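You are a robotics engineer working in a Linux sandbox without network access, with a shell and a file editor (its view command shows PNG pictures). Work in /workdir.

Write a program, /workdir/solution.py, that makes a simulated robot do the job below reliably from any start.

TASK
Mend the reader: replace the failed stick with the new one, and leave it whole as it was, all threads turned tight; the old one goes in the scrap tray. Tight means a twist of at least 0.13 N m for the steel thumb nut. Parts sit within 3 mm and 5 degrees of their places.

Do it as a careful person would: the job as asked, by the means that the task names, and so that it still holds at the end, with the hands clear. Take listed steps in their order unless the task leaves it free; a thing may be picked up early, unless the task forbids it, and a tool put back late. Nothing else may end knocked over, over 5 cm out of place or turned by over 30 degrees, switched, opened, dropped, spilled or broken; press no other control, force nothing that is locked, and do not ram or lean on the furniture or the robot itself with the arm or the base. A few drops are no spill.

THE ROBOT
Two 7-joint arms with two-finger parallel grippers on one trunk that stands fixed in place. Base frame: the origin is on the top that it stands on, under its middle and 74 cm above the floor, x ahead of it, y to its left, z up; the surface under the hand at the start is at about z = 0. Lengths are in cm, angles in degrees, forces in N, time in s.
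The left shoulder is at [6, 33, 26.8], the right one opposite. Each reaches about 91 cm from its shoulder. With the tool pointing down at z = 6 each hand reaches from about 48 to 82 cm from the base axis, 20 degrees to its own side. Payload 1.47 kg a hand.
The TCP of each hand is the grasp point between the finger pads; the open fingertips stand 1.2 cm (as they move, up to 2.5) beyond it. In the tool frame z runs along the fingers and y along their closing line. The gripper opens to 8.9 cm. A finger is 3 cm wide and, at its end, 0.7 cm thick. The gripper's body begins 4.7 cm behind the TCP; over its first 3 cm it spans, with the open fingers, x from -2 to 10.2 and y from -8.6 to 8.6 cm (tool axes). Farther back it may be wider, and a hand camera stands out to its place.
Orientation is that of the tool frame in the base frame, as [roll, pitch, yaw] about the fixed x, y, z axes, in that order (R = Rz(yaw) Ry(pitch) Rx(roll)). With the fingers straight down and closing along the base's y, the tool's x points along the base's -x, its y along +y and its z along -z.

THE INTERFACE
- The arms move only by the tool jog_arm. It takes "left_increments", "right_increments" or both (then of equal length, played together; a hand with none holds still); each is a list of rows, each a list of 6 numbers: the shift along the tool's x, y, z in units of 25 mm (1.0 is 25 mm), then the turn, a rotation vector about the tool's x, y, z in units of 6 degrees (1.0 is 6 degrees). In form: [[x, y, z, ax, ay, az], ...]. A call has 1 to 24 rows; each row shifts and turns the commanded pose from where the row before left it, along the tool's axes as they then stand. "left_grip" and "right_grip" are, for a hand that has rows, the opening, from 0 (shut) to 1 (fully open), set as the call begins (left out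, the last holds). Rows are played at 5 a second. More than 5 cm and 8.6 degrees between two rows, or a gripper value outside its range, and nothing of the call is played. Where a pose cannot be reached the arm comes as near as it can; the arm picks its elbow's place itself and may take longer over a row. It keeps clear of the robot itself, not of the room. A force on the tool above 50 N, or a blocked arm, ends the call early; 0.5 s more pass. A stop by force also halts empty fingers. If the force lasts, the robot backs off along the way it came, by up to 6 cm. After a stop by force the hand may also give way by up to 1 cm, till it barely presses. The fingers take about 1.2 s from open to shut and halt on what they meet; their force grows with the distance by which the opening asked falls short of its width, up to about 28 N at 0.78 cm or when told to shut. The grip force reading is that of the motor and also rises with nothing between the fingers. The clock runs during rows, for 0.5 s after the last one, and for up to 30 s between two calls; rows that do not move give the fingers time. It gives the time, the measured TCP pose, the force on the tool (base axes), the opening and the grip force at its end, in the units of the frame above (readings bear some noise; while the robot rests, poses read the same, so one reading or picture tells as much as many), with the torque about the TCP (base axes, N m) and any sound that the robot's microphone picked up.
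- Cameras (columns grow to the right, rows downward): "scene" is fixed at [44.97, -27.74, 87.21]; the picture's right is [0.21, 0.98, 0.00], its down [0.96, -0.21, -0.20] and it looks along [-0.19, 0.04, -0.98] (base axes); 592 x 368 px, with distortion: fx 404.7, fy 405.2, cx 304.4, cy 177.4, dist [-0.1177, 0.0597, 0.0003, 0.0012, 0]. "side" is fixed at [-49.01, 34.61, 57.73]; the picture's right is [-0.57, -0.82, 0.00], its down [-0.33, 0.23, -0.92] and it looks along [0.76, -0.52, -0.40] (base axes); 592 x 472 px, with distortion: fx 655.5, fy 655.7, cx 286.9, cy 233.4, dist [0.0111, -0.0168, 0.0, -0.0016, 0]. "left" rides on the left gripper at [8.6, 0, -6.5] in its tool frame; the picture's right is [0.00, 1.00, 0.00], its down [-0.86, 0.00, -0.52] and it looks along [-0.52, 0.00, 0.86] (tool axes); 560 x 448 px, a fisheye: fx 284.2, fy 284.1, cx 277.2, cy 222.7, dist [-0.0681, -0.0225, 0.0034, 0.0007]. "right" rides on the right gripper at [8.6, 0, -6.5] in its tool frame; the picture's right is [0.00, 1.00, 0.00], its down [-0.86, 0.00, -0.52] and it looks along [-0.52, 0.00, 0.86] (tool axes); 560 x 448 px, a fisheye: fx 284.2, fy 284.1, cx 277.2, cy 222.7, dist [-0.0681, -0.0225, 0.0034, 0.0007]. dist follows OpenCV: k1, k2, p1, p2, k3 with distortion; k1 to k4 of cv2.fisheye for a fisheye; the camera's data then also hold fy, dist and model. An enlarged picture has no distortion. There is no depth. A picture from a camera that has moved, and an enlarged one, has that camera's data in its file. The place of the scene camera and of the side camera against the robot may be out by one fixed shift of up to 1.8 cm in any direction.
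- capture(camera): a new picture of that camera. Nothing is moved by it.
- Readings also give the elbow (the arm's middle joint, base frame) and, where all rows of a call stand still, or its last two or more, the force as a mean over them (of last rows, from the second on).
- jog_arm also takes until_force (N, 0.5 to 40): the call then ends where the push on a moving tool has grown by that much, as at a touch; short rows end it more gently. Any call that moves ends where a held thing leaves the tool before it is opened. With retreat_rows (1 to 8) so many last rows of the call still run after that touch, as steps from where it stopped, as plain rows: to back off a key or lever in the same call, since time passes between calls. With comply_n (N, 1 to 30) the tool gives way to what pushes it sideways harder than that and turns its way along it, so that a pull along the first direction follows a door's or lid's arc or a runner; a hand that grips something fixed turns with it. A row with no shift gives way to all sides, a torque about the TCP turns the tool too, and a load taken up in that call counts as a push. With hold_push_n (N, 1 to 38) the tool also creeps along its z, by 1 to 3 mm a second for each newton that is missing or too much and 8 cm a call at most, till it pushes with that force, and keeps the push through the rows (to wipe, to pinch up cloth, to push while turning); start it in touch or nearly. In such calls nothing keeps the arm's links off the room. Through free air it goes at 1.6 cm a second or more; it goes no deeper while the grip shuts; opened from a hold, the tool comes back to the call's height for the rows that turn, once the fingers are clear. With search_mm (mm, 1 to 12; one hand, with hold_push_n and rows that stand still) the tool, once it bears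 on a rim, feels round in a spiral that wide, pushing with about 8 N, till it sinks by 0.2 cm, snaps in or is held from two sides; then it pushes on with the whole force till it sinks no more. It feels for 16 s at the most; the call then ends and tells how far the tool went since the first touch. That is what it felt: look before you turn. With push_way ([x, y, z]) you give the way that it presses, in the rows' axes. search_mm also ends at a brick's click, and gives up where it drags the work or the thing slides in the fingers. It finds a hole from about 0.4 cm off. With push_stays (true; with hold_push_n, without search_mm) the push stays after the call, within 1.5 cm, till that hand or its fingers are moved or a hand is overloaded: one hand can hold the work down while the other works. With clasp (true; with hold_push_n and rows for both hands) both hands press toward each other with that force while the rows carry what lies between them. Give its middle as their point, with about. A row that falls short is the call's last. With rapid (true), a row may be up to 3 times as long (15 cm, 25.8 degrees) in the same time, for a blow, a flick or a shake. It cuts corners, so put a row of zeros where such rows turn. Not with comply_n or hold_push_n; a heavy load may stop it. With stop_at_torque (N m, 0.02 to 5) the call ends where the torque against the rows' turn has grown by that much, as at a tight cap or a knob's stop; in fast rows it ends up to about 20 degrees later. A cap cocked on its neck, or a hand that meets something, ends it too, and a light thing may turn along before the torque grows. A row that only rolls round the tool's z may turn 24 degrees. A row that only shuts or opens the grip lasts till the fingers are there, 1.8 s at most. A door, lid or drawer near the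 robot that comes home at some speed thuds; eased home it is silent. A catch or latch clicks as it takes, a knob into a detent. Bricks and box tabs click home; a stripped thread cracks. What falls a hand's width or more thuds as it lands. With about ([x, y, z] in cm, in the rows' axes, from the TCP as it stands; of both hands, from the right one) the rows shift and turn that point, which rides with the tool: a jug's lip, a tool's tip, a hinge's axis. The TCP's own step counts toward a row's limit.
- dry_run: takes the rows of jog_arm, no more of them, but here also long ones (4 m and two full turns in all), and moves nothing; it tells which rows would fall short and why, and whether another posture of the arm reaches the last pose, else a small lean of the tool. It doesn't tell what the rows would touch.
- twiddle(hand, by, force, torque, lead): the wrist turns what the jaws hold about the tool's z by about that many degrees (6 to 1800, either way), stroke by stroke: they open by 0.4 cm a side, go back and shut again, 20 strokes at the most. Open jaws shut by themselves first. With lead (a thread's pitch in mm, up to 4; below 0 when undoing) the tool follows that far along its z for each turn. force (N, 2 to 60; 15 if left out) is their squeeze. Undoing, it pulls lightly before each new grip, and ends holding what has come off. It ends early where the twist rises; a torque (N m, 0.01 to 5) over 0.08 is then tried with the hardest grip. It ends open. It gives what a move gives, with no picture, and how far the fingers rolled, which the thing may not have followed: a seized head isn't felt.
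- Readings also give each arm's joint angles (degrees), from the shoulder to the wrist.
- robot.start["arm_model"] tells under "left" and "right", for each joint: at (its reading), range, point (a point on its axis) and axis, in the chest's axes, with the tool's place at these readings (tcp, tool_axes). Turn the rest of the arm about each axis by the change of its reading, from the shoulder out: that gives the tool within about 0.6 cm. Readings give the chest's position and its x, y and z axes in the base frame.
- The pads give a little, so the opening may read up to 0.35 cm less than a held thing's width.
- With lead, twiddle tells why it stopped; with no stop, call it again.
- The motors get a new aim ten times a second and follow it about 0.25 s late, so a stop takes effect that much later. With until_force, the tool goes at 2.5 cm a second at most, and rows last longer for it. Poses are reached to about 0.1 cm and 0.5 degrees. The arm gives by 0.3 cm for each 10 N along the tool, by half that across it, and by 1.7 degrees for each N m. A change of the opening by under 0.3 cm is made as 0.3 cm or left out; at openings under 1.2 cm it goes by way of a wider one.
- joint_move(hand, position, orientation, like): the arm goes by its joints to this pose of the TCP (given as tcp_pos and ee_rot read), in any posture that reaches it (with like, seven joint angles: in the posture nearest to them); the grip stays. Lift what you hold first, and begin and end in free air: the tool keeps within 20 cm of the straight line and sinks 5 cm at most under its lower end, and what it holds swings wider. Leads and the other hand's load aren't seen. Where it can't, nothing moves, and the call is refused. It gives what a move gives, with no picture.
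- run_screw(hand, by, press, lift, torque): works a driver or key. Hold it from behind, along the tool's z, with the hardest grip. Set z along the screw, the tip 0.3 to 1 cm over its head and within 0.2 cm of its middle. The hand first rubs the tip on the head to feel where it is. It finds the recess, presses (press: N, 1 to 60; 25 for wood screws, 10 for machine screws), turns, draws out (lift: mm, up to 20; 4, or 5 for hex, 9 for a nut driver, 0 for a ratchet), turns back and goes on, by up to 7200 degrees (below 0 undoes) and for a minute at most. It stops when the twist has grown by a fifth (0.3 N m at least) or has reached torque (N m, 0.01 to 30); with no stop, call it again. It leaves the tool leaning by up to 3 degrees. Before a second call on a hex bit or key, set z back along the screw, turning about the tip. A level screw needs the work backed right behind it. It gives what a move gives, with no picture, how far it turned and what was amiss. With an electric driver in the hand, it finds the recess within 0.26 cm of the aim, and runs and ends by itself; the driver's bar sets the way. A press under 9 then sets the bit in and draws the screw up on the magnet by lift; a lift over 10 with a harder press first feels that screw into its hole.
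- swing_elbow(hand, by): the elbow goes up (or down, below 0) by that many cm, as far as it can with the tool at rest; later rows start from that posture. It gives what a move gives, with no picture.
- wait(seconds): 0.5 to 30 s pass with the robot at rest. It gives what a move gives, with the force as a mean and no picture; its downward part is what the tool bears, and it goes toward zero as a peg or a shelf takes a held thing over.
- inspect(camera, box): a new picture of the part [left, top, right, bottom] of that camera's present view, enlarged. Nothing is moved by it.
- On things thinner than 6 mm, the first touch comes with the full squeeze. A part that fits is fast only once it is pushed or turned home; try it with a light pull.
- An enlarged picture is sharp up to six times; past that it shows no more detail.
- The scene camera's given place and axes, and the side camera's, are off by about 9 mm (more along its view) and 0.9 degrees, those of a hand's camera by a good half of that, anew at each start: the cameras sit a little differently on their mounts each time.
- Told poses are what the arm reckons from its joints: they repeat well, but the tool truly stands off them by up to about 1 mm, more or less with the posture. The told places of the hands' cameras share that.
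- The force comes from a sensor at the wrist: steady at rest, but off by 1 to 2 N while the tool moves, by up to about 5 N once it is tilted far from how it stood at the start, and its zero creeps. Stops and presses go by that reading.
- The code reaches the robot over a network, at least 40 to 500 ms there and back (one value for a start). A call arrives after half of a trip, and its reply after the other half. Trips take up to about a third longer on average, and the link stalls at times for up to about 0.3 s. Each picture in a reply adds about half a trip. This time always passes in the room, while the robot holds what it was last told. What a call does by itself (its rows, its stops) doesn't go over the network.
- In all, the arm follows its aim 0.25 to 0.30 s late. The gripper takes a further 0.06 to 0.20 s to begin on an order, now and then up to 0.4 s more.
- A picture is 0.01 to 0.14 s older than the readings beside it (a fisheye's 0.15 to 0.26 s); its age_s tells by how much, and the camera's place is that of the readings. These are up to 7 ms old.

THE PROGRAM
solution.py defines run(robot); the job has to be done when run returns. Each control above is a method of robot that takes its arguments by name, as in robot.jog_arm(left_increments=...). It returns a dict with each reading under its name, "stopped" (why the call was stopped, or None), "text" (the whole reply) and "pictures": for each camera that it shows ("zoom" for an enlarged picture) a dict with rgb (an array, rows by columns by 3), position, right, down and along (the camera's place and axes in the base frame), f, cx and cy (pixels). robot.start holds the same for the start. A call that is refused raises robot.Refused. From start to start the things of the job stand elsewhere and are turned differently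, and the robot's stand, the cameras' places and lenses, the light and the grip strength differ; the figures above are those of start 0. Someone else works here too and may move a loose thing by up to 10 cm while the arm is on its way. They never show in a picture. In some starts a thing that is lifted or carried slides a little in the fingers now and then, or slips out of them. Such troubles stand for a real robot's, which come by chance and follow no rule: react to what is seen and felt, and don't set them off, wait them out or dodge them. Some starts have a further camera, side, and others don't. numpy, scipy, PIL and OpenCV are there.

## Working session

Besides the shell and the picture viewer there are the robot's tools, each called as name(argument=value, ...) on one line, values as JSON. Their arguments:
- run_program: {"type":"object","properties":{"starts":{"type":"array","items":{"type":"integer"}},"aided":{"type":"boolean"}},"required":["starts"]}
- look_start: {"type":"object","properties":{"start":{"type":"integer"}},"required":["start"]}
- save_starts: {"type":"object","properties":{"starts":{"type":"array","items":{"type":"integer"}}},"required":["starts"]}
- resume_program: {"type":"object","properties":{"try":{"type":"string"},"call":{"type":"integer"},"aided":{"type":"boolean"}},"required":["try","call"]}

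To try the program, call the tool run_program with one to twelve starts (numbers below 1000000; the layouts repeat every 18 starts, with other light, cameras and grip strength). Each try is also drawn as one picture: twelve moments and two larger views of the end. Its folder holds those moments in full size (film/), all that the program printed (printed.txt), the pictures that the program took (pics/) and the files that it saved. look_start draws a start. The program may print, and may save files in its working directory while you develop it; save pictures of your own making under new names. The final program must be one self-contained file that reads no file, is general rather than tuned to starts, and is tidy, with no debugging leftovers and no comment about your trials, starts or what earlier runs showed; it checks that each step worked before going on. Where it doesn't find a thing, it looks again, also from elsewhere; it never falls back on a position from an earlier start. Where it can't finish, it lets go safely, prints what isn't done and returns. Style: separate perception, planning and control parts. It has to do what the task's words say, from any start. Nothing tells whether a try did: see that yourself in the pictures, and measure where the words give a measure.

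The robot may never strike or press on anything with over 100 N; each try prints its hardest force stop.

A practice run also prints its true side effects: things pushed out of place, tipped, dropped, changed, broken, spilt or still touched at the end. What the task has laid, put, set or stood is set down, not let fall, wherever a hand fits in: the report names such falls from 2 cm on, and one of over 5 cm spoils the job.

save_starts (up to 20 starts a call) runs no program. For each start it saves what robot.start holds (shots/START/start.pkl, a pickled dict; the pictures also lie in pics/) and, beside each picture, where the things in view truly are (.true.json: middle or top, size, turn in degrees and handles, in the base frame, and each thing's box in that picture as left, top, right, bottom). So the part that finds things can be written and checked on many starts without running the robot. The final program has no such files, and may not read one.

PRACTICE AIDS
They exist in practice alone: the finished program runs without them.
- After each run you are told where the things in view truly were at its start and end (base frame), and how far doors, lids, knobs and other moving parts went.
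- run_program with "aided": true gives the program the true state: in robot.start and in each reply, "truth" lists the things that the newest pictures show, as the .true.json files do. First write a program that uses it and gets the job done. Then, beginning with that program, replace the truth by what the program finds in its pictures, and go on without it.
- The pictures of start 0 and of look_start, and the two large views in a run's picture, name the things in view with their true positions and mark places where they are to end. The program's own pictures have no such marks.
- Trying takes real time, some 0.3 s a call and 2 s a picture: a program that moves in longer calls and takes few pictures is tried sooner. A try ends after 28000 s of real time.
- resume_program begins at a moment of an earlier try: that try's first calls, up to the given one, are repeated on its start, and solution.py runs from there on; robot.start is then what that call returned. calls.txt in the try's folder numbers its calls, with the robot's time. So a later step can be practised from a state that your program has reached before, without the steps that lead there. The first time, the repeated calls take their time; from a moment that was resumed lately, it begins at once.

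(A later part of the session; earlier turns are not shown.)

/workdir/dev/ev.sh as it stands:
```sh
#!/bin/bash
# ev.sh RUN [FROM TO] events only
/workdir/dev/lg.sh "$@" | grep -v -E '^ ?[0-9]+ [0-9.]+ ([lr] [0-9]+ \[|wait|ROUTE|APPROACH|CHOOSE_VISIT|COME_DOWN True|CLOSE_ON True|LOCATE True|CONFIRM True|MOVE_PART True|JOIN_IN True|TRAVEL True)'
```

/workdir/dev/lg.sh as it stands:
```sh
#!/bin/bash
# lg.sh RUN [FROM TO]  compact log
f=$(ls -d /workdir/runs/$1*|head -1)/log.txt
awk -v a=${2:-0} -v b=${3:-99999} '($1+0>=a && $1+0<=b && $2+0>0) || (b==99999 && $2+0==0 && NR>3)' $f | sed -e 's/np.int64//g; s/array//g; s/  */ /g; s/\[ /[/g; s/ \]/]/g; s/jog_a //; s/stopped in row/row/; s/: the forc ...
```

```bash
cd /workdir && cat src/00_head.py src/40_arm.py; cat dev/t_drag.py
```

```text
"""Mends the reader: takes it apart, swaps the stick and builds it up again.

Lengths are in cm, angles in degrees, forces in N.  Poses are 4 x 4 matrices in the
robot's base frame.  The file has five parts: geometry, part models, perception,
planning and control; the job itself is at the end.
"""
import collections
import contextlib
import copy
import functools
import itertools

import cv2
import numpy as np
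from scipy.spatial.transform import Rotation

HANDS = ("left", "right")


class Failure(Exception):
    """A step did not work."""


class Unreachable(Failure):
    """No hand gets to a pose."""


class Dropped(Failure):
    """A part has left the fingers, or the place where it was put."""


def other_hand(hand):
    return HANDS[hand == "left"]


# ======================================================================================
# Geometry
# ======================================================================================

def shift(x=0.0, y=0.0, z=0.0):
    pose = np.eye(4)
    pose[:3, 3] = x, y, z
    return pose


def turn(x=0.0, y=0.0, z=0.0):
    """The pose of a rotation vector given in degrees."""
    pose = np.eye(4)
    pose[:3, :3] = Rotation.from_rotvec(np.radians([x, y, z])).as_matrix()
    return pose


def flat(x, y, z, yaw):
    return shift(x, y, z) @ turn(z=yaw)


def nudge(pose, step):
    """The pose moved by [x, y, z, ax, ay, az] along and about its own axes."""
    return pose @ shift(*step[:3]) @ turn(*step[3:])


def inverse(pose):
    back = np.eye(4)
    back[:3, :3] = pose[:3, :3].T
    back[:3, 3] = -pose[:3, :3].T @ pose[:3, 3]
    return back


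def between(start, end):
    """The step that nudges one pose into another."""
    change = inverse(start) @ end
    return np.r_[change[:3, 3], np.degrees(Rotation.from_matrix(change[:3, :3]).as_rotvec())]


def apart(first, second):
    """Distance and angle between two poses."""
    step = between(first, second)
    return np.linalg.norm(step[:3]), np.linalg.norm(step[3:])


def carry(pose, points):
    return np.asarray(points, float) @ pose[:3, :3].T + pose[:3, 3]


def place_of(pose):
    return pose[:3, 3].copy()


def yaw_of(pose):
    return np.degrees(np.arctan2(pose[1, 0], pose[0, 0]))


def lean_of(pose):
    """Angle between the pose's z and the vertical."""
    return np.degrees(np.arccos(np.clip(pose[2, 2], -1, 1)))


def levelled(pose):
    """The pose set upright on the table."""
    return flat(*place_of(pose)[:2], 0, yaw_of(pose))


def raised(pose, height):
    return shift(z=height) @ pose


def wrap(angle):
    return (angle + 180) % 360 - 180


def unit(vectors):
    return vectors / np.maximum(np.linalg.norm(vectors, axis=-1, keepdims=True), 1e-9)


def pointing_down(azimuth, tilt=0.0):
    """A tool with its camera toward the azimuth; tilt > 0 leans the wrist to that side."""
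    return turn(z=azimuth) @ turn(y=tilt) @ turn(x=180)


def rectangle(x0, x1, half):
    return np.array([[x0, -half], [x1, -half], [x1, half], [x0, half]], float)


def polygon(x, y, radius, sides=16, phase=0.0):
    angles = np.radians(phase) + np.arange(sides) * 2 * np.pi / sides
    return np.c_[x + radius * np.cos(angles), y + radius * np.sin(angles)]


class Solid:
    """A convex body, as the half spaces normal . point <= offset."""

    def __init__(self, normals, offsets):
        self.normals, self.offsets = normals, offsets

    @classmethod
    def prism(cls, outline, bottom, top):
        sides = np.roll(outline, -1, 0) - outline
        normals = unit(np.c_[sides[:, 1], -sides[:, 0], np.zeros(len(sides))])
        offsets = (normals[:, :2] * outline).sum(1)
        return cls(np.vstack([normals, [0, 0, 1], [0, 0, -1]]), np.r_[offsets, top, -bottom])

    @classmethod
    def box(cls, x, y, z):
        return cls(np.vstack([np.eye(3), -np.eye(3)]),
                   np.array([x[1], y[1], z[1], -x[0], -y[0], -z[0]], float))

    def moved(self, pose):
        normals = self.normals @ pose[:3, :3].T
        return Solid(normals, self.offsets + normals @ pose[:3, 3])

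    def grown(self, margin):
        return Solid(self.normals, self.offsets + margin)

    def distance(self, points):
        """A lower bound of each point's distance; below 0 inside."""
        return (points @ self.normals.T - self.offsets).max(-1)

    def hides(self, points, eye):
        """Whether the body lies between each point and the eye."""
        near = points @ self.normals.T - self.offsets + 0.004
        far = self.normals @ eye - self.offsets + 0.004
        slope = far - near
        crossing = -near / np.where(np.abs(slope) < 1e-9, 1e-9, slope)
        enters = np.where(slope < 0, crossing, 0).max(1)
        leaves = np.where(slope >= 0, crossing, 1).min(1)
        return np.maximum(enters, 0) < np.minimum(leaves, 1)


class Ball:
    def __init__(self, middle, radius):
        self.middle, self.radius = middle, radius

    def hides(self, points, eye):
        """Whether the ball lies on the line from each point to the eye."""
        toward = self.middle - eye
        return unit(points - eye) @ toward > np.sqrt(max(toward @ toward - self.radius ** 2, 0))


# ======================================================================================
# Control
# ======================================================================================

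STILL, UP = np.zeros(6), np.array([0.0, 0.0, 1.0])


class Arm:
    """One arm with its gripper and camera.

    pose is where the tool is read to be.  aim is where it was told to be, which is what rows start from;
    the two differ by the arm's give while it is strained by a push or pull.
    """

    ROW_UNITS, FULL_OPENING = np.array([2.5, 2.5, 2.5, 6, 6, 6]), 8.9
    GIVE = 0.045    # cm for each N

    def __init__(self, robot, name, world, arms):
        self.robot, self.name, self.world, self.arms = robot, name, world, arms
        self.chain = Chain(robot.start["arm_model"][name], robot.start["chest position"])
        self.camera = Camera(robot, name, doubt=3.0)
        self.at_rest = self.strained = self.bumped = False
        self.asked_opening = self.FULL_OPENING
        self.dead_ends = []     # tool poses that it failed to get to
        self.read(robot.start)
        self.aim, self.free_force = self.pose, self.force
        self.mount = inverse(self.pose) @ self.camera.first.pose

    def read(self, reply):
        self.pose = shift(*reply[f"{self.name}_tcp_pos"])
        self.pose[:3, :3] = Rotation.from_euler("xyz", reply[f"{self.name}_ee_rot"], degrees=True).as_matrix()
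        self.joints = np.array(reply[f"{self.name}_joint angles"])
        self.force, self.torque = np.array(reply[f"{self.name}_force"]), np.array(reply[f"{self.name}_wrist_torque"])
        self.opening = reply[f"{self.name}_grip_width"]
        self.heard = reply.get("heard")
        self.world.put(self.name, self.pose)

    @property
    def load(self):
        """The name of the part in the fingers, if any."""
        return next(iter(self.world.riders(self.name)), None)

    def call(self, control, **arguments):
        try:
            reply = getattr(self.robot, control)(**arguments)
        except self.robot.Refused as refusal:
            raise Failure(f"the robot refused a move ({refusal})") from refusal
        for arm in self.arms.values():
            arm.read(reply)
            if reply["stopped"] and arm.strained:       # a stop gives both arms a new aim
                arm.aim = shift(*-self.GIVE * arm.push) @ arm.pose
        return reply["stopped"]

    def jog(self, steps, opening=None, **options):
        """Plays steps along the tool's axes; gives the reason if they were cut short."""
        options[f"{self.name}_increments"] = (np.array(steps) / self.ROW_UNITS).tolist()
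        if opening is not None:
            self.asked_opening = opening
            options[f"{self.name}_grip"] = float(np.clip(opening / self.FULL_OPENING, 0, 1))
        stopped = self.call("jog_arm", **options)
        self.track(functools.reduce(nudge, steps, self.aim), stopped)
        return stopped

    def track(self, aim, stopped):
        """Notes the aim after a move.  The tool stands a little off it by chance, so readings count in part."""
        if self.strained:
            self.aim = self.aim if stopped else aim
        elif not stopped and self.is_at(aim, 0.16, 0.8):
            self.aim = nudge(aim, 0.3 * between(aim, self.pose))
        else:
            self.aim = self.pose
        self.feel_load(stopped)

    def feel_load(self, stopped):
        """Raises Dropped if the fingers have closed where the load was."""
        name = self.load
        if name and stopped:
            self.call("wait", seconds=0.6)
        if name and abs(self.opening - GRASPS[name].width) > 0.4:
            self.world.put(name, levelled(self.world.pose(name)))
            self.strained = False
            self.grip(GRASPS[name].opening)
            raise Dropped(f"the {name} slipped out of the fingers")

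    def grip(self, opening):
        self.jog([STILL], opening)

    def glide(self, poses, pace=3.5, opening=None, **options):
        """Goes straight through the poses at so many cm a row; a pose given twice is a short halt."""
        steps, here = [], self.aim
        for pose in poses:
            distance, angle = apart(here, pose)
            count = int(max(distance / pace, angle / 7.5)) + 1
            way, rotation = (place_of(pose) - place_of(here)) / count, between(here, pose)[3:] / count
            for _ in range(count):
                steps.append(np.r_[way @ here[:3, :3], rotation])
                here = nudge(here, steps[-1])
        steps.append(STILL)
        for first in range(0, len(steps), 24):
            goal = functools.reduce(nudge, steps[first:first + 24], self.aim)
            stopped = self.jog(steps[first:first + 24], opening, **options)
            if stopped or not self.is_at(goal, 1.5, 5):
                return stopped
        return None

    def is_at(self, pose, distance=0.6, angle=2.5):
        return bool(np.all(np.less(apart(self.pose, pose), (distance, angle))))

    def move(self, *poses, pace=3.5):
        """Goes through free air."""
        stopped = self.glide(poses, pace)
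        if stopped:
            raise Failure(f"the {self.name} arm was stopped ({stopped})")
        if not self.is_at(poses[-1], 1.5, 5):
            self.dead_ends.append(poses[-1])
            raise Unreachable(f"the {self.name} arm falls short")

    def settle(self, pose):
        """Goes to a nearby pose and makes up for the small errors of the move."""
        for _ in range(3):
            if np.any(np.greater(apart(self.aim, pose), (0.035, 0.25))):
                self.move(pose, pace=1.5)

    def feel(self, pose, force, pace):
        """Goes toward a pose until it touches something; tells whether it did."""
        touched = self.glide([pose], pace, until_force=force) is not None
        if not touched and not self.is_at(pose, 0.25 + self.GIVE * force):
            self.dead_ends.append(pose)
        return touched

    def rise(self, height, pace=1.5):
        self.move(raised(self.aim, height), pace=pace)

    @property
    def is_aloft(self):
        return self.pose[2, 3] > Planner.SAFE_HEIGHT - 2

    def jump(self, pose, posture):
        """Goes by the joints, which can change the arm's posture; tells whether the robot found a way."""
        if not self.is_aloft:   # such a move swings wide
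            return False
        angles = Rotation.from_matrix(pose[:3, :3]).as_euler("xyz", degrees=True)
        try:
            stopped = self.call("joint_move", hand=self.name, position=place_of(pose).tolist(),
                                orientation=angles.tolist(), like=np.asarray(posture).tolist())
        except Failure:
            return False
        self.track(pose, stopped)
        return not stopped

    def step_along(self, way, length):
        return np.r_[length * way @ self.pose[:3, :3], 0, 0, 0]

    @property
    def push(self):
        """The force on the tool, less what was read when it was last known to be free."""
        return self.force - self.free_force

    def zero_force(self):
        self.free_force = self.force

    def urge(self, way, limit, travel):
        """Pushes or pulls bit by bit and gives way sideways; true once it clicks or has come so far with ease."""
        start, bearing, self.strained = place_of(self.pose), self.push, True
        for _ in range(30):
            sideways = np.cross(way, np.cross(self.push - bearing, way))
            stopped = self.jog([self.step_along(way + sideways / 6, 0.07)] * 2 + [STILL])
            resistance = -self.push @ way
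            if self.heard:
                return True
            if stopped or resistance > limit or (place_of(self.pose) - start) @ way > travel:
                return not stopped and resistance < 4
        return False

    def bear(self, force, until_click=False):
        """Leans on what it touches; true once the tool bears this force, or at a click that is awaited."""
        start, self.strained = place_of(self.pose), True
        for _ in range(16):
            surplus = self.push - force
            if np.linalg.norm(surplus) < 2.5 or (until_click and self.heard):
                return True
            step = self.step_along(unit(surplus), min(0.013 * np.linalg.norm(surplus), 0.14))
            if self.jog([step, step, STILL]) or np.linalg.norm(place_of(self.pose) - start) > 0.8:
                break
        return False

    def ease(self):
        """Takes the strain off the tool without moving it."""
        self.glide([self.pose], 0.3)
        self.strained = False

    def wiggle(self):
        """Circles on what it touches, pressing lightly, so that a part finds its hole."""
        pressed, self.strained = raised(self.aim, -0.2), True
        rings = np.vstack([polygon(0, 0, radius, 8) for radius in (0.15, 0.26)])
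        self.glide([pressed] + [shift(x, y) @ pressed for x, y in rings] + [pressed])
        self.ease()


class Mover:
    """Brings the hands from place to place."""

    def __init__(self, robot):
        self.world, self.floor = World(), Floor()
        self.arms = {}
        self.arms.update({hand: Arm(robot, hand, self.world, self.arms) for hand in HANDS})
        self.planner = Planner(self.arms, self.world, self.floor)

    def travel(self, arm, goal, then=None, swing=0.0):
        """Goes over all things to the goal, in a posture from which `then` can follow; true if it got there."""
        then = goal if then is None else then
        arm.at_rest = False
        for attempt in range(3):
            path, cost = self.planner.route(arm.name, goal, then, swing)
            station, posture, least = self.planner.approach(arm.name, then, swing)
            awkward = cost > least + self.planner.JUMP * (2 if arm.load else 1)
            if attempt or awkward or self.planner.misfolded(arm.name, arm.joints):
                self.regroup(arm, station, posture)
                path, _ = self.planner.route(arm.name, goal, then, swing)
            if self.follow(arm, path):
                return True
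            if arm.bumped:
                break
        arm.dead_ends.append(then)
        return False

    @staticmethod
    def follow(arm, path):
        arm.bumped = not arm.is_at(path[-1], 0.15, 0.6) and bool(arm.glide(path, 2.2 if arm.load else 3.5))
        if arm.bumped:
            arm.dead_ends.append(arm.pose)
        return not arm.bumped and arm.is_at(path[-1])

    def climb(self, arm):
        """Goes up over all things, whichever way is easiest; tells whether it got there."""
        for _ in range(4):
            station = self.planner.station(arm.name, arm.pose)
            goals = [station, lifted(arm.pose, station[2, 3])] + [station @ turn(z=roll) for roll in (-45, 45, -90, 90)]
            routes = [self.planner.route(arm.name, goal, goal) for goal in goals]
            path, _ = routes[np.argmin([cost + 0.4 * k for k, (_, cost) in enumerate(routes)])]
            if self.follow(arm, path) or arm.is_aloft:
                return True
            arm.dead_ends.append(path[-1])
        return False

    def regroup(self, arm, station, posture):
        """Goes up, and by the joints to a posture high over the table."""
        if self.climb(arm) and not arm.jump(station, posture):
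            arm.jump(*self.planner.approach(arm.name, arm.pose)[:2])
            if not arm.jump(station, posture):
                self.follow(arm, self.planner.route(arm.name, station, station)[0])
                arm.jump(station, posture)

    def rest(self, arm):
        if not arm.at_rest and not self.travel(arm, self.planner.rest_pose(arm.name)):
            raise Failure(f"the {arm.name} arm finds no way back")
        arm.at_rest = True

    def clear_view(self):
        for arm in self.arms.values():
            self.rest(arm)

    def use(self, hand):
        """Gets the other arm out of the way."""
        self.rest(self.arms[other_hand(hand)])
        return self.arms[hand]

    def hover_over(self, place, height, azimuths=range(0, 360, 45)):
        """Brings an empty hand over a place, its camera toward one of the azimuths; gives its arm."""
        tools = [shift(*place[:2], height) @ pointing_down(azimuth) for azimuth in azimuths]
        for _ in range(3):
            hand, index = self.planner.choose_visit(tools, [hand for hand in HANDS if not self.arms[hand].load])
            if self.travel(self.use(hand), self.planner.cleared(hand, tools[index])):
                return self.arms[hand]
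        raise Unreachable("no hand finds a way there")
exec(open('/workdir/dev/views.py').read())
for f in sorted(glob.glob('/workdir/src/[45]*.py')): exec(compile(open(f).read(),f,'exec'))
def restore(run,k):
    st=pickle.load(open(f'/workdir/runs/{run}/state_{k:02d}.pkl','rb'))
    class R: start=pickle.load(open(f'/workdir/runs/{run}/start.pkl','rb'))
    job=Job(R); job.world.places.update(st['places']); job.floor.__dict__.update(st['floor']); job.__dict__.update(st['extra'])
    for h,a in job.arms.items(): a.mount,a.at_rest=st['arms'][h]; a.read(st['last']); a.aim=a.pose
    return job
if __name__=='__main__':
    for run,k,name,pose in (('037_start36',12,'new stick',None),('037_start63',9,'plug',flat(18.7,-8.65,0,52)@aslant('plug',90))):
        job=restore(run,k)
        if pose is not None: job.world.put(name,pose); job.fallen[name]=[]
        def fake(arm,goal,then=None,swing=0): 
            print(arm.name,place_of(then),'lean',180-lean_of(then),job.planner.postures(arm.name,[then],job.planner.obstacles(arm.name))); raise SystemExit
        job.travel=fake; job.use=lambda h:job.arms[h]
        for a in job.arms.values(): a.grip=lambda o:None
        s,c=job.parking.drags(name); print([(tuple(place_of(x)[:2].round(0).tolist()),round(float(y),1)) for x,y in zip(s,c)])
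        t=time.time()
        try: job.drag(name)
        except SystemExit: print(time.time()-t)
```

```bash
cd /workdir && cat dev/tail.py | head -150; dev/ev.sh 056_start219 2>/dev/null | tail -60 | cut -c1-200
```

```text
# ---------------------------------------------------------------- DEV TAIL (not in the final build)
import os, pickle, json, time, traceback
np.set_printoptions(precision=2, suppress=True, linewidth=200)
_LOG = None; _R = None; _print = print
TRUE = {"reader": "reader base", "hood": "fan hood", "heat sink": "heat sink", "plug": "retaining plug", "old stick": "failed stick",
        "new stick": "new stick", "tray": "scrap tray", "first nut": "steel thumb nut", "second nut": "steel thumb nut"}
MIDDLE = {"reader": (0, 0, 1.95), "hood": (0, 0, 1.2), "heat sink": (0, 0, .85), "plug": (0, 0, .22), "old stick": (-.28, 0, .4),
          "new stick": (-.28, 0, .4), "tray": (0, 0, 1.1), "first nut": (0, 0, .55), "second nut": (0, 0, .55)}
def log(*a):
    _LOG.write(f'{_R.n:4d} {_R.t:6.1f} ' + ' '.join(str(x) for x in a) + '\n'); _LOG.flush()
def print(*a):
    _print(f'[{_R.n} {_R.t:.0f}s]', *a); log('PRINT', *a)
def vs_truth(name, pose):
    T = [t for t in (_R.truth or []) if t['name'] == TRUE[name] and 'centre' in t]
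    if not T: return ''
    c = carry(pose, MIDDLE[name]); t = min(T, key=lambda t: np.linalg.norm(c - t['centre']))
    dy = wrap(2 * (yaw_of(pose) - t['yaw'] + 90 * ('stick' in name))) / 2
    return f"ERR {c - t['centre']} yaw {dy:.1f} tilt {t['tilt']}"
class Proxy:
    def __init__(s, robot):
        s.robot, s.Refused, s.n, s.t, s.truth, s.last = robot, robot.Refused, 0, robot.start['time_s'], robot.start.get('truth'), dict(robot.start)
        s.start = robot.start
    def __getattr__(s, name):
        def call(**k):
            s.n += 1
            try: r = getattr(s.robot, name)(**k)
            except s.Refused as e:
                log('REFUSED', name, e); raise
            s.t = r.get('time_s', s.t); s.truth = r.get('truth') or s.truth
            s.last.update({a: b for a, b in r.items() if a not in ('pictures', 'truth')})
            hands = [h for h in HANDS if h + '_increments' in k or k.get('hand') == h]
            for h in hands:
                rows = np.array(k.get(h + '_increments', [[0] * 6])) * Arm.ROW_UNITS
                opts = {a: (round(b * 8.9, 2) if a.endswith('grip') else b) for a, b in k.items() if not a.endswith('increments') and a not in ('hand', 'position', 'orientation', 'like', 'push_way')}
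                log(' ', name[:5], h[0], len(rows), rows.sum(0), *[f'{a.split("_")[-1]}={b}' for a, b in opts.items()], '->', r[h + '_tcp_pos'], r[h + '_ee_rot'], 'F', r[h + '_force'], 'T', r[h + '_wrist_torque'], 'w', r[h + '_grip_width'],
                    ('q ' + str(np.round(r[h + '_joint angles']).astype(int)) if np.abs(rows[:, :3]).sum() > 5 or name == 'joint_move' else ''), ('HEARD ' + str(r['heard'])) if r.get('heard') else '', ('STOP ' + r['stopped'][:110]) if r.get('stopped') else '')
            if not hands and name == 'wait': log('  wait', *[(r[h + '_force'], r[h + '_wrist_torque']) for h in HANDS], r.get('heard') or '')
            elif not hands and r.get('heard'): log('  HEARD', r['heard'])
            return r
        return call
def overlay(view, shape, pose, tag, others=()):
    o = Outline(view, shape, pose, 3, others); im = np.ascontiguousarray(view.rgb[:, :, ::-1])
    if len(o.points):
        e, s = o.nearest_edges(np.zeros(len(o.points)), 1.5); tol = max(1., .03 * view.scale(place_of(pose)))
        for p, ee, ss in zip(o.pixels, e, s):
            cv2.circle(im, tuple(int(v) for v in p * 16), 18, (0, 255, 0) if abs(ee) < tol and ss > .35 else (0, 0, 255), -1, cv2.LINE_AA, 4)
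    cv2.putText(im, f'{_R.n} {tag}', (3, 16), 0, .55, (0, 255, 255), 2)
    cv2.imwrite(f'o_{_R.n:04d}.jpg', im)
_views = {}
def _keep(view, **k):
    pickle.dump(dict(lens=view.lens, png=cv2.imencode('.png', view.rgb)[1], pose=view.pose, tool=view.tool, truth=_R.truth, places=dict(_JOB.world.places),
                     screens=[(s.normals, s.offsets) for s in view.screens if isinstance(s, Solid)], **k), open(f'v_{_R.n:04d}.pkl', 'wb'))
_view = Scout.view
def _v(self, arm, points=None):
    v = _views['last'] = _view(self, arm, points); return v
Scout.view = _v
_rate = Scout.rate
def _r(self, arm, name, guess, focus=None):
    rating, pose = _rate(self, arm, name, guess, focus)
    log('RATE', name, arm and arm.name, f'{rating:.2f}', place_of(pose), f'yaw {yaw_of(pose):.1f}', 'moved', between(guess, pose), vs_truth(name, pose))
    overlay(_views['last'], self.world.shape(name), pose, f'{name} {rating:.2f}', self.world.solids(without=[name, *self.world.riders(name)]))
    _keep(_views['last'], kind='rate', name=name, guess=guess, result=pose)
    return Sighting(rating, pose)
Scout.rate = _r
_refit = Scout.refit
def _f(self, arm, name, *spans):
    _views['fits'] = []; before = self.world.pose(name); ok = _refit(self, arm, name, *spans); pose = self.world.pose(name)
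    fit = min(_views['fits'], key=lambda f: apart(f.pose, pose)[0]) if ok else _views['fit']
    log('REFIT', name, 'on', self.world.parent(name), ok, f'rating {fit.found:.2f}', 'moved', between(before, fit.pose), vs_truth(name, fit.pose))
    overlay(_views['last'], SHAPES[name], fit.pose, f'refit {name} {fit.found:.2f}', self.world.solids(without=[name]))
    _keep(_views['last'], kind='refit', name=name, guess=before, result=fit.pose, spans=spans)
    return ok
Scout.refit = _f
_fit_fallen = fit_fallen
def fit_fallen(views, shape, guess, others, random):
    t = time.process_time(); rating, pose = _fit_fallen(views, shape, guess, others, random); name = next(n for n, s in FALLEN_SHAPES.items() if s is shape)
    if rating > 0.4 or len(views) > 1: log('FALLEN', name, len(views), f'{rating:.2f}', place_of(pose), f'yaw {yaw_of(pose):.1f} lean {lean_of(pose):.1f}', vs_truth(name, pose))
    if _views.get('best', (0, 0))[0] != _R.n or rating > _views['best'][1]:
        _views['best'] = _R.n, rating
        overlay(views[-1], shape, pose, f'fallen {name} {rating:.2f}', others); _keep(views[-1], kind='fallen', name=name, guess=guess, result=pose)
    return Sighting(rating, pose)
_search_fallen = search_fallen
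def search_fallen(view, name, middle, reach, height_at, count):
    r = _search_fallen(view, name, middle, reach, height_at, count)
    if count > 1:
        _keep(view, kind='search', name=name, middle=middle, reach=reach)
        log('SEARCH_FALLEN', name, middle, len(r), [(t['centre'], t['tilt']) for t in _R.truth or [] if t['name'] == TRUE[name] and 'centre' in t])
    return r
_jog = Arm.jog; _carries = collections.Counter(); _armed = {}
def _j(self, steps, opening=None, **options):
    if self.load and self.load in _armed and len(steps) > 5:
        share = _armed.pop(self.load); k = max(2, int(share * len(steps))); _jog(self, steps[:k]); log('INJECT DROP', self.load, place_of(self.world.pose(self.load)))
        w = GRASPS[self.load].width
        for width in (w + 1.6, w + 1.6, w - 1):
            self.call('jog_arm', **{self.name + '_increments': [[0] * 6], self.name + '_grip': width / 8.9})
        self.track(self.aim, 'the held thing left the tool'); return 'left'
    return _jog(self, steps, opening, **options)
Arm.jog = _j
_carry_to = Handler.carry_to
def _c(self, arm, places, swing=0.0):
    _carries[arm.load] += 1
    for item in str(_CFG.get('drop', '')).split(','):
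        f = item.split(':')
        if len(f) == 4 and os.getcwd().endswith('start' + f[0]) and f[1] == arm.load and int(f[2]) == _carries[arm.load]: _armed[arm.load] = float(f[3])
    return _carry_to(self, arm, places, swing)
Handler.carry_to = _c
_feel = Arm.feel; _lose = {'left': 1}
def _fl(self, pose, force, pace):
    r = _feel(self, pose, force, pace)
    if (force, pace) == (8, 0.2) and _lose['left'] and os.getcwd().split('start')[-1] in str(_CFG.get('lose', '')).split(','):
        _lose['left'] = 0; log('INJECT LOSS of the plug')
        for width in (3, 3, 0.47): self.call('jog_arm', **{self.name + '_increments': [[0] * 6], self.name + '_grip': width / 8.9})
    return r
Arm.feel = _fl
_best_fit = best_fit
def best_fit(*a, **k):
    r = _best_fit(*a, **k); _views['fit'] = Fit(r[1], 0, r[0]); _views.setdefault('fits', []).append(_views['fit']); return r
_fit_mount = fit_mount
def fit_mount(views, shape, poses, mount):
    r = _fit_mount(views, shape, poses, mount)
    log('MOUNT', len(views), between(mount, r[0]), f'miss {r[2]:.2f}', place_of(r[1]), yaw_of(r[1]).round(2), vs_truth('reader', r[1])); return r
def _trace(cls, name, show=lambda a, r: ''):
    f = getattr(cls, name)
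    def g(self, *a, **k):
        t = time.process_time()
        try: r = f(self, *a, **k)
        except Failure as e:
            log('FAIL in', name, e); raise
        log(name.upper(), show(a, r), f'cpu {time.process_time() - t:.1f}'); return r
    setattr(cls, name, g)
_trace(Planner, 'route', lambda a, r: (a[0], place_of(a[1]), f'top {max(p[2, 3] for p in r[0]):.1f} cost {r[1]:.1f}'))
_trace(Planner, 'approach', lambda a, r: (r[1].round(), f'{r[2]:.1f}'))
_trace(Planner, 'choose_visit', lambda a, r: r); _trace(Planner, 'choose_pair', lambda a, r: r)
for _n in ('come_down', 'close_on', 'set_down', 'thread_on', 'slide_on', 'confirm', 'move_part'): _trace(Handler, _n, lambda a, r: r)
_trace(Job, 'start_nut', lambda a, r: (r, round(_JOB.height_over(*a), 2), [(t['centre'], t['tilt']) for t in _R.truth or [] if t['name'] == 'steel thumb nut']))
_trace(Handler, 'drag', lambda a, r: a)
for _n in ('loosen', 'run_down', 'join_in', 'press_plug', 'plug_holds'): _trace(Job, _n, lambda a, r: r)
_trace(Mover, 'travel', lambda a, r: r or 'BLOCKED')
for _n in ('find', 'discover', 'find_fallen'): _trace(Scout, _n, lambda a, r: a[-1])
_trace(Scout, 'locate', lambda a, r: r or 'MOVED')
for _n in ('urge', 'bear'): _trace(Arm, _n, lambda a, r: (r, [(h, x.push) for h, x in _JOB.arms.items() if not x.at_rest]))
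def _floor_png(job):
    f = job.floor; im = np.zeros((*f.grid.shape, 3), np.uint8); im[f.known] = 90; im[f.clutter] = (0, 0, 200)
    im[..., 1] = np.maximum(im[..., 1], np.clip(f.terrain(job.world) * 25, 0, 255)); cv2.imwrite('floor.png', im.transpose(1, 0, 2))
def _state(job):
    return dict(places=dict(job.world.places), floor={k: getattr(job.floor, k) for k in ('known', 'clutter', 'heights')}, n=_R.n, t=_R.t, last=dict(_R.last), aims={h: a.aim for h, a in job.arms.items()},
                arms={h: (a.mount, a.at_rest) for h, a in job.arms.items()}, extra={k: v for k, v in job.__dict__.items() if k not in ('world', 'floor', 'arms', 'planner', 'parking', 'overhead', 'robot', 'fallen')})
_Job = Job
1083 2649.6 FALLEN first nut 2 0.29 [55.17 -8.43 1.81] yaw -8.9 lean 15.4 
1083 2649.6 FALLEN first nut 2 0.42 [54.34 -8.5 5.03] yaw 2.9 lean 91.7 
1085 2656.4 SEARCH_FALLEN second nut [36.16 -8.08] 8 []
1088 2656.4 FALLEN first nut 1 0.57 [27.75 -3.98 1.09] yaw -2.0 lean 4.7 
1092 2670.3 FALLEN first nut 2 0.00 [27.05 -3.36 0.34] yaw 5.1 lean 23.5 
1092 2670.3 FALLEN first nut 2 0.16 [26.19 -2.92 2.49] yaw 4.4 lean 118.1 
1092 2670.3 FALLEN first nut 2 0.00 [25.3 -3.09 3.03] yaw 10.8 lean 1.4 
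1095 2681.9 FALLEN first nut 2 0.00 [27.03 -3.28 0.23] yaw -6.5 lean 21.3 
1095 2681.9 FALLEN first nut 2 0.03 [26.22 -2.9 2.42] yaw -15.2 lean 113.7 
1095 2681.9 FALLEN first nut 2 0.00 [25.27 -3.07 2.99] yaw 23.4 lean 1.6 
1098 2693.8 FALLEN first nut 2 0.00 [27. -3.53 0.21] yaw -5.8 lean 21.4 
1098 2693.8 FALLEN first nut 2 0.14 [26.21 -3.06 2.52] yaw -28.3 lean 117.6 
1098 2693.8 FALLEN first nut 2 0.00 [25.27 -3.04 2.96] yaw 13.5 lean 1.1 
1100 2698.7 SEARCH_FALLEN second nut [36.16 -18.47] 6 []
1101 2698.7 FALLEN first nut 1 0.77 [38.63 -13.85 1.24] yaw 53.4 lean 96.3 
1102 2698.7 FALLEN first nut 1 0.50 [39.82 -13.9 1.04] yaw 5.1 lean 40.0 
1103 2698.7 FALLEN first nut 1 0.42 [39.33 -14.88 1.83] yaw 21.3 lean 72.2 
1104 2698.7 FALLEN first nut 1 0.53 [39.05 -12.57 0.99] yaw -75.1 lean 107.8 
1106 2711.2 FALLEN first nut 2 0.81 [38.7 -13.76 1.1] yaw 115.3 lean 90.3 
1106 2711.2 FALLEN first nut 2 0.00 [39.2 -13.24 -0.73] yaw 16.4 lean 24.0 
1106 2711.2 FALLEN first nut 2 0.49 [39.52 -13.16 0] yaw -7.0 lean 21.2 
1106 2711.2 FIND_FALLEN second nut cpu 49.8
1106 2711.2 CONFIRM False cpu 49.8
1106 2711.2 MOVE_PART False cpu 61.0
1109 2724.2 FALLEN first nut 3 0.82 [39.68 -13.26 1.1] yaw -63.2 lean 89.9 
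1116 2744.6 REFIT second nut on left True rating 0.94 moved [0.01 0.01 -0.01 -0.08 -0.11 0] 
1120 2752.1 SET_DOWN True
1123 2755.4 REFIT second nut on None True rating 0.97 moved [-0.03 0.02 0 0.01 -0.02 0] 
1126 2760.5 RATE second nut left 0.96 [20.72 -10.69 0] yaw 57.3 moved [-0.02 -0.01 0 0 0 0] 
1133 2774.4 FAIL in travel the second nut slipped out of the fingers
1133 2774.4 FAIL in move_part the second nut slipped out of the fingers
1133 2774.4 PRINT Trouble: the second nut slipped out of the fingers; looking for it.
1136 2783.6 joint l 1 [0 0 0 0 0 0] -> [22.05, -8.38, 34.01] [179.9, 0.0, -45.0] F [0.3, -1.3, 0.7] T [0.22, 0.05, -0.02] w 3.17 q [66 -7 3 106 0 81 23] 
1138 2786.7 SEARCH_FALLEN second nut [22.01 -8.39] 8 []
1139 2786.7 FALLEN first nut 1 0.80 [23.88 -12.29 -0.28] yaw -4.9 lean 1.7 
1139 2786.7 FALLEN first nut 1 0.80 [23.87 -12.29 -0.3] yaw -5.7 lean 1.7 
1139 2786.7 FALLEN first nut 1 0.72 [23.84 -12.21 1.15] yaw -35.5 lean 100.2 
1140 2786.7 FALLEN first nut 1 0.79 [26.53 -4.29 4.99] yaw 6.2 lean 94.2 
1143 2786.7 FALLEN first nut 1 0.66 [10.13 -17.24 2.58] yaw 42.3 lean 121.2 
1144 2786.7 FALLEN first nut 1 0.48 [10.51 -12.95 1.36] yaw 61.3 lean 119.0 
1146 2802.2 FALLEN first nut 2 0.94 [23.97 -12.3 0.03] yaw -4.6 lean 2.7 
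1146 2802.2 FALLEN first nut 2 0.94 [23.97 -12.3 0.03] yaw -4.5 lean 2.7 
1146 2802.2 FALLEN first nut 2 0.07 [23.74 -12.12 0.41] yaw -88.8 lean 100.1 
1146 2802.2 FIND_FALLEN second nut cpu 10.4
1149 2808.8 RATE second nut left 0.94 [23.87 -12.31 0] yaw 175.4 moved [0.1 0.01 0 0 0 0] 
1155 2823.8 RATE reader left 0.95 [25.69 5.02 0.05] yaw -92.7 moved [-0.03 -0.02 0.05 -0.14 -0.05 -0.03] 
1156 2823.8 REFIT second nut on left True rating 0.96 moved [0 -0.01 -0.01 0 0.83 0] 
1159 2831.1 THREAD_ON True
1161 2834.2 START_NUT (np.True_, np.float64(-0.09), [])
1164 2837.5 RATE reader left 0.97 [25.67 5.01 0.05] yaw -92.6 moved [0.01 -0.01 0.05 -0.23 -0.2 0.09] 
1165 2837.5 REFIT second nut on reader True rating 0.90 moved [-0.01 -0.04 0 0 0.01 0] 
1165 2837.5 ===== 18 tighten the second nut
1168 2841.8 RATE reader left 0.98 [25.66 5. 0.03] yaw -92.6 moved [0.01 -0.01 0.03 -0.22 -0.19 0] 
1264 3035.2 RUN_DOWN True
1267 3038.3 RATE reader left 0.98 [25.65 5.03 0.01] yaw -92.5 moved [-0.03 -0.01 0.01 -0.19 -0.2 0.17] 
1268 3038.3 REFIT second nut on reader True rating 0.96 moved [0.01 -0.01 0 -0.01 0.02 0] 
1268 3038.3 ===== 19 check the work
1270 3042.0 RATE reader left 0.91 [25.66 5. 0.02] yaw -92.5 moved [0.03 0.02 0.02 -0.17 -0.14 0.02] 
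1272 3052.9 joint l 1 [0 0 0 0 0 0] -> [-35.61, 56.98, 33.97] [-179.9, -0.1, 150.0] F [0.2, -1.2, 0.2] T [0.21, 0.04, -0.02] w 3.17 q [-141 0 -9 98 0 81 0] 
1273 3055.2 PRINT The reader is mended.
```

```bash
cd /workdir && cat src/27_world.py src/30_arms.py
```

```text
Place = collections.namedtuple("Place", "parent offset cost", defaults=[0.0])    # where a part may be put


class World:
    """Where everything is.  Each thing stands on the table or rides on another thing or a hand."""

    def __init__(self):
        self.places = {}

    def put(self, name, pose, parent=None):
        """Notes a thing's pose, given in its parent's frame if it has one."""
        self.places[name] = parent, pose

    def move(self, name, pose):
        """Notes a thing's pose in the base frame; it keeps its parent."""
        parent = self.parent(name)
        self.put(name, pose if parent is None else inverse(self.pose(parent)) @ pose, parent)

    def at(self, place):
        parent, offset = place[:2]
        return offset if parent is None else self.pose(parent) @ offset

    def pose(self, name):
        return self.at(self.places[name])

    def knows(self, name):
        return name in self.places and (self.parent(name) is None or self.knows(self.parent(name)))

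    def parent(self, name):
        return self.places[name][0]

    def offset(self, name):
        return self.places[name][1]

    def riders(self, name):
        return [rider for rider, (parent, _) in self.places.items() if parent == name]

    def root(self, name):
        parent = self.parent(name)
        return name if parent is None else self.root(parent)

    def things(self, without=()):
        return [name for name in self.places if name in SHAPES and name not in without and self.knows(name)]

    def shape(self, name):
        """A thing's shape together with all that rides on it."""
        whole = copy.deepcopy(SHAPES[name])
        for rider in self.riders(name):
            whole.add(SHAPES[rider], self.offset(rider))
        return whole

    def solids(self, without=()):
        return [solid.moved(self.pose(name)) for name in self.things(without) for solid in SHAPES[name].solids]


class Floor:
    """A map of the table from above: where it is bare and how high the other things may stand."""

    SLOPE, SMALL_THINGS, LOW_THINGS, TALL_THINGS, WALL = 2.6, 5.5, 11.5, 27.0, 100.0
    FAR_SIDE = 41.0     # beyond the reader, from where a wall may stand; from above it looks like the table

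    def __init__(self):
        self.grid = Grid((-12, -85), (80, 60), 0.4)
        self.forget()

    def forget(self):
        self.known = np.zeros(self.grid.shape, bool)
        self.clutter = np.zeros(self.grid.shape, bool)
        self.heights = np.full(self.grid.shape, np.nan, np.float32)

    def update(self, view, world, wanted=True):
        """Takes in what a view from above shows of the table between the known things, in the wanted cells."""
        grid = self.grid
        colours, shown = grid.picture(view, 0.0)
        hidden = np.zeros(grid.shape, np.uint8)
        for name in world.things():
            corners = carry(world.pose(name), SHAPES[name].corners())
            cast = view.eye + (corners - view.eye) * view.eye[2] / (view.eye[2] - corners[:, 2:])
            grid.fill(hidden, np.vstack([corners, cast]), 1)
        seen = shown & (grid.grown(hidden, 1.6) == 0)
        near = seen & (np.linalg.norm(grid.points() - place_of(world.pose("reader")), axis=2) < 22)
        if near.sum() < 500:
            return
        marked, bright = self.marks(colours, near)
        filled = grid.closed(marked & seen, 8) & bright & seen      # blank paper between printed marks
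        paper = grid.grown(cv2.GaussianBlur(filled.astype(np.float32), (0, 0), 5 / grid.step) > 0.5, 6) > 0
        closed = grid.closed((marked | filled | paper & bright) & seen, 2.8)
        seen, shown = seen & wanted, shown & wanted
        self.clutter[seen] = closed[seen]
        self.known |= seen
        depth = self.depth(self.clutter)
        sloped = np.minimum(1.5 + self.SLOPE * depth, self.TALL_THINGS)
        boxy = np.where(grid.grown(depth, 3.6) > 2.2, self.LOW_THINGS, sloped)      # high right to the edge
        self.heights[shown] = (self.clutter * np.where(paper, sloped, boxy))[shown]
        self.heights[:, grid.xs > world.pose("reader")[0, 3] + self.FAR_SIDE] = self.WALL

    def marks(self, colours, near):
        """Which cells look like neither table nor mat, and which are bright."""
        logs = np.log(colours + 12)
        warmth, greenness = logs[..., 0] - logs[..., 2], logs[..., 1] - logs[..., [0, 2]].mean(2)
        warmth = warmth - np.percentile(warmth[near], 55)
        greenness = greenness - np.median(greenness[near])
        light = logs.mean(2) - np.percentile(logs.mean(2)[near], 35)
        strokes = cv2.morphologyEx(light.astype(np.float32), cv2.MORPH_BLACKHAT, self.grid.disc(1.2))
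        marked = (warmth > 0.2) | (warmth < -0.62) | (np.abs(greenness) > 0.12) | (light < -0.8) | (strokes > 0.17)
        return marked, (light > 0.1) & (np.abs(warmth) < 0.2)

    def unseen_round(self, place, radius):
        return np.isnan(self.heights) & (np.linalg.norm(self.grid.points() - place * [1, 1, 0], axis=2) < radius)

    def least_known(self, middle):
        """Places about the middle, those first near which the most is unseen."""
        places = Grid(middle - 30, middle + 31, 15).points().reshape(-1, 3)
        distances = np.linalg.norm(places - middle, axis=1)
        unseen = self.grid.read(cv2.blur((~self.known).astype(np.float32), (45, 45)), places)
        return [places[k] for k in np.argsort(distances / 60 - np.sqrt(np.maximum(unseen, 0))) if distances[k] < 35]

    def block(self, points):
        """Notes that something stands under these points."""
        layer = np.zeros(self.grid.shape, np.float32)
        self.grid.fill(layer, points, 1)
        self.clutter |= layer > 0

    def depth(self, mask):
        """How far each cell lies inside the mask."""
        return self.grid.step * cv2.distanceTransform(mask.astype(np.uint8), cv2.DIST_L2, 5)

    def terrain(self, world, without=()):
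        """The height of all that stands on the table, or may stand where it is unseen."""
        things = np.zeros_like(self.heights)
        for name in world.things(without):
            if world.root(name) not in HANDS:
                corners, layer = carry(world.pose(name), SHAPES[name].corners()), np.zeros_like(things)
                self.grid.fill(layer, corners, corners[:, 2].max())
                things = np.maximum(things, layer)
        unseen = np.where(self.depth(things == 0) < 9, self.SMALL_THINGS, self.LOW_THINGS)
        return np.maximum(things, np.where(np.isnan(self.heights), unseen, self.heights))


# ======================================================================================
# Planning
# ======================================================================================

# The robot as spheres.  Arm: (joint, {joint: cm along its axis}, radius).  Others: (x, y, z, radius).
COLUMN = [(0, {0: -24}, 6.3), (0, {0: -19.8}, 6.3), (0, {0: -13.8}, 5.5), (0, {0: -7.3}, 5.6)]
UPPER_ARM = [(0, {}, 5.3), (0, {1: 7.5}, 5.3), (0, {1: 7.5, 2: 10}, 5.3), (0, {2: 12}, 5.3), (0, {2: 20}, 5.0)]
FOREARM = [(2, {}, 5.0), (3, {}, 5.0), (3, {3: -6.5}, 5.0), (4, {4: -34, 3: -5}, 5.0), (4, {4: -29}, 5.0),
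           (4, {4: -22}, 4.7), (4, {4: -15}, 4.7), (4, {4: -8, 5: -5}, 4.0)]
WRIST = [(4, {5: -6.5}, 4.5), (4, {}, 4.7), (6, {6: -9}, 4.5), (6, {6: -3}, 4.3)]
HAND = np.array([(0, 0, -11, 5.3), (0, 0, -7, 5.2), (0, 5.5, -4.8, 1.6), (0, -5.5, -4.8, 1.6), (0, 0, 0.3, 2.8),
                 (9.3, 0, -8.6, 2.6), (-4.5, 0, -10.6, 2.4)])
MAST = np.array([(0, 0, 4, 5.5), (4.5, 0, 9.3, 3.5), (-7, 0, 9.3, 4.5)]
                + [(-0.22 * (z - 10), 0, z, 2.8) for z in range(12, 66, 5)] + [(-12, 0, 74, 12)])
HAND_BODY = np.unique(np.vstack([box_edges(box, 2.5) for box in hand_boxes(4.0)[4:-1]]), axis=0)


def gaps(first, second):
    """The least gap between two sets of spheres (..., n, 4) and (..., m, 4)."""
    first, second = first[..., :, None, :], second[..., None, :, :]
    between_middles = np.linalg.norm(first[..., :3] - second[..., :3], axis=-1)
    return (between_middles - first[..., 3] - second[..., 3]).min((-1, -2))


def tightness(room, enough, none):
    """A cost that is 0 with enough room, 1 with none, and grows on from there."""
    return np.maximum((enough - room) / (enough - none), 0) ** 2


class Chain:
    """An arm's kinematics, for many postures (n, 7) at once."""

    def __init__(self, model, chest):
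        self.at, (self.low, self.high) = np.array(model["at"]), np.array(model["range"]).T
        self.points = np.array(model["point"]) + chest
        self.axes = unit(np.array(model["axis"]))
        self.side = np.sign(self.axes[0, 2])    # one arm is the other's mirror image
        self.tool = shift(*(np.array(model["tcp"]) + chest))
        self.tool[:3, :3] = Rotation.from_matrix(np.transpose(model["tool_axes"])).as_matrix()
        self.shoulder = self.points[0]

    def forward(self, joints):
        """The tool poses, and a point and an axis for each joint."""
        pose = np.tile(np.eye(4), (len(joints), 1, 1))
        points, axes = [], []
        for point, axis, angles in zip(self.points, self.axes, np.radians(joints - self.at).T):
            points.append(pose[:, :3, :3] @ point + pose[:, :3, 3])
            axes.append(pose[:, :3, :3] @ axis)
            cross = np.cross(np.eye(3), axis)
            link = np.tile(np.eye(4), (len(joints), 1, 1))
            link[:, :3, :3] += np.multiply.outer(np.sin(angles), cross)
            link[:, :3, :3] += np.multiply.outer(1 - np.cos(angles), cross @ cross)
            link[:, :3, 3] = point - link[:, :3, :3] @ point
            pose = pose @ link
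        return pose @ self.tool, np.stack(points, 1), np.stack(axes, 1)

    @staticmethod
    def jacobian(tools, points, axes):
        return np.concatenate([np.cross(axes, tools[:, None, :3, 3] - points) / 25, axes], 2).transpose(0, 2, 1)

    def solve(self, joints, goals, steps, free=False):
        """Moves the postures toward the goals; also gives how far they miss, in cm.

        free: the joints may pass their limits on the way, as when a posture is sought afresh.
        """
        for step in range(steps + 1):
            tools, points, axes = self.forward(joints)
            turns = Rotation.from_matrix(goals[:, :3, :3] @ tools[:, :3, :3].transpose(0, 2, 1)).as_rotvec()
            errors = np.c_[(goals[:, :3, 3] - tools[:, :3, 3]) / 25, turns]
            if step == steps:
                return joints, 25 * np.linalg.norm(errors, axis=1)
            rates = self.jacobian(tools, points, axes)
            if not free:
                rates = rates * ramp(np.minimum(joints - self.low, self.high - joints), -3, 12)[:, None] ** 0.5
            square = rates @ rates.transpose(0, 2, 1) + 1e-3 * np.eye(6)
            change = np.degrees(rates.transpose(0, 2, 1) @ np.linalg.solve(square, errors[..., None]))[..., 0]
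            joints = joints + change * np.minimum(1, 35 / (np.abs(change).max(1, keepdims=True) + 1e-9))
            joints = wrap(joints - 2) + 2 if free else np.clip(joints, self.low, self.high)

    def seeds(self, goals, count, random):
        """Postures, elbow up, from which to seek each goal: (goals, count, 7)."""
        bearing = np.degrees(np.arctan2(*(goals[:, 1::-1, 3] - self.shoulder[1::-1]).T))
        seeds = random.uniform([-50, -30, -70, 60, -175, -40, -175], [50, 60, 70, 165, 175, 110, 175],
                               (len(goals), count, 7))
        seeds[:, ::2, 4] /= 4
        seeds[..., 0] += self.side * bearing[:, None]
        return seeds

    def spheres(self, tools, points, axes):
        arm = [np.c_[points[:, joint] + sum(self.side * length * axes[:, k] for k, length in along.items()),
                     np.full(len(tools), radius)] for joint, along, radius in COLUMN + UPPER_ARM + FOREARM + WRIST]
        hand = [np.c_[tools[:, :3, :3] @ sphere[:3] + tools[:, :3, 3], np.full(len(tools), sphere[3])]
                for sphere in HAND]
        return np.stack(arm + hand, 1)

    def body(self, joints):
        return self.spheres(*self.forward(np.array([joints], float)))[0]
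```

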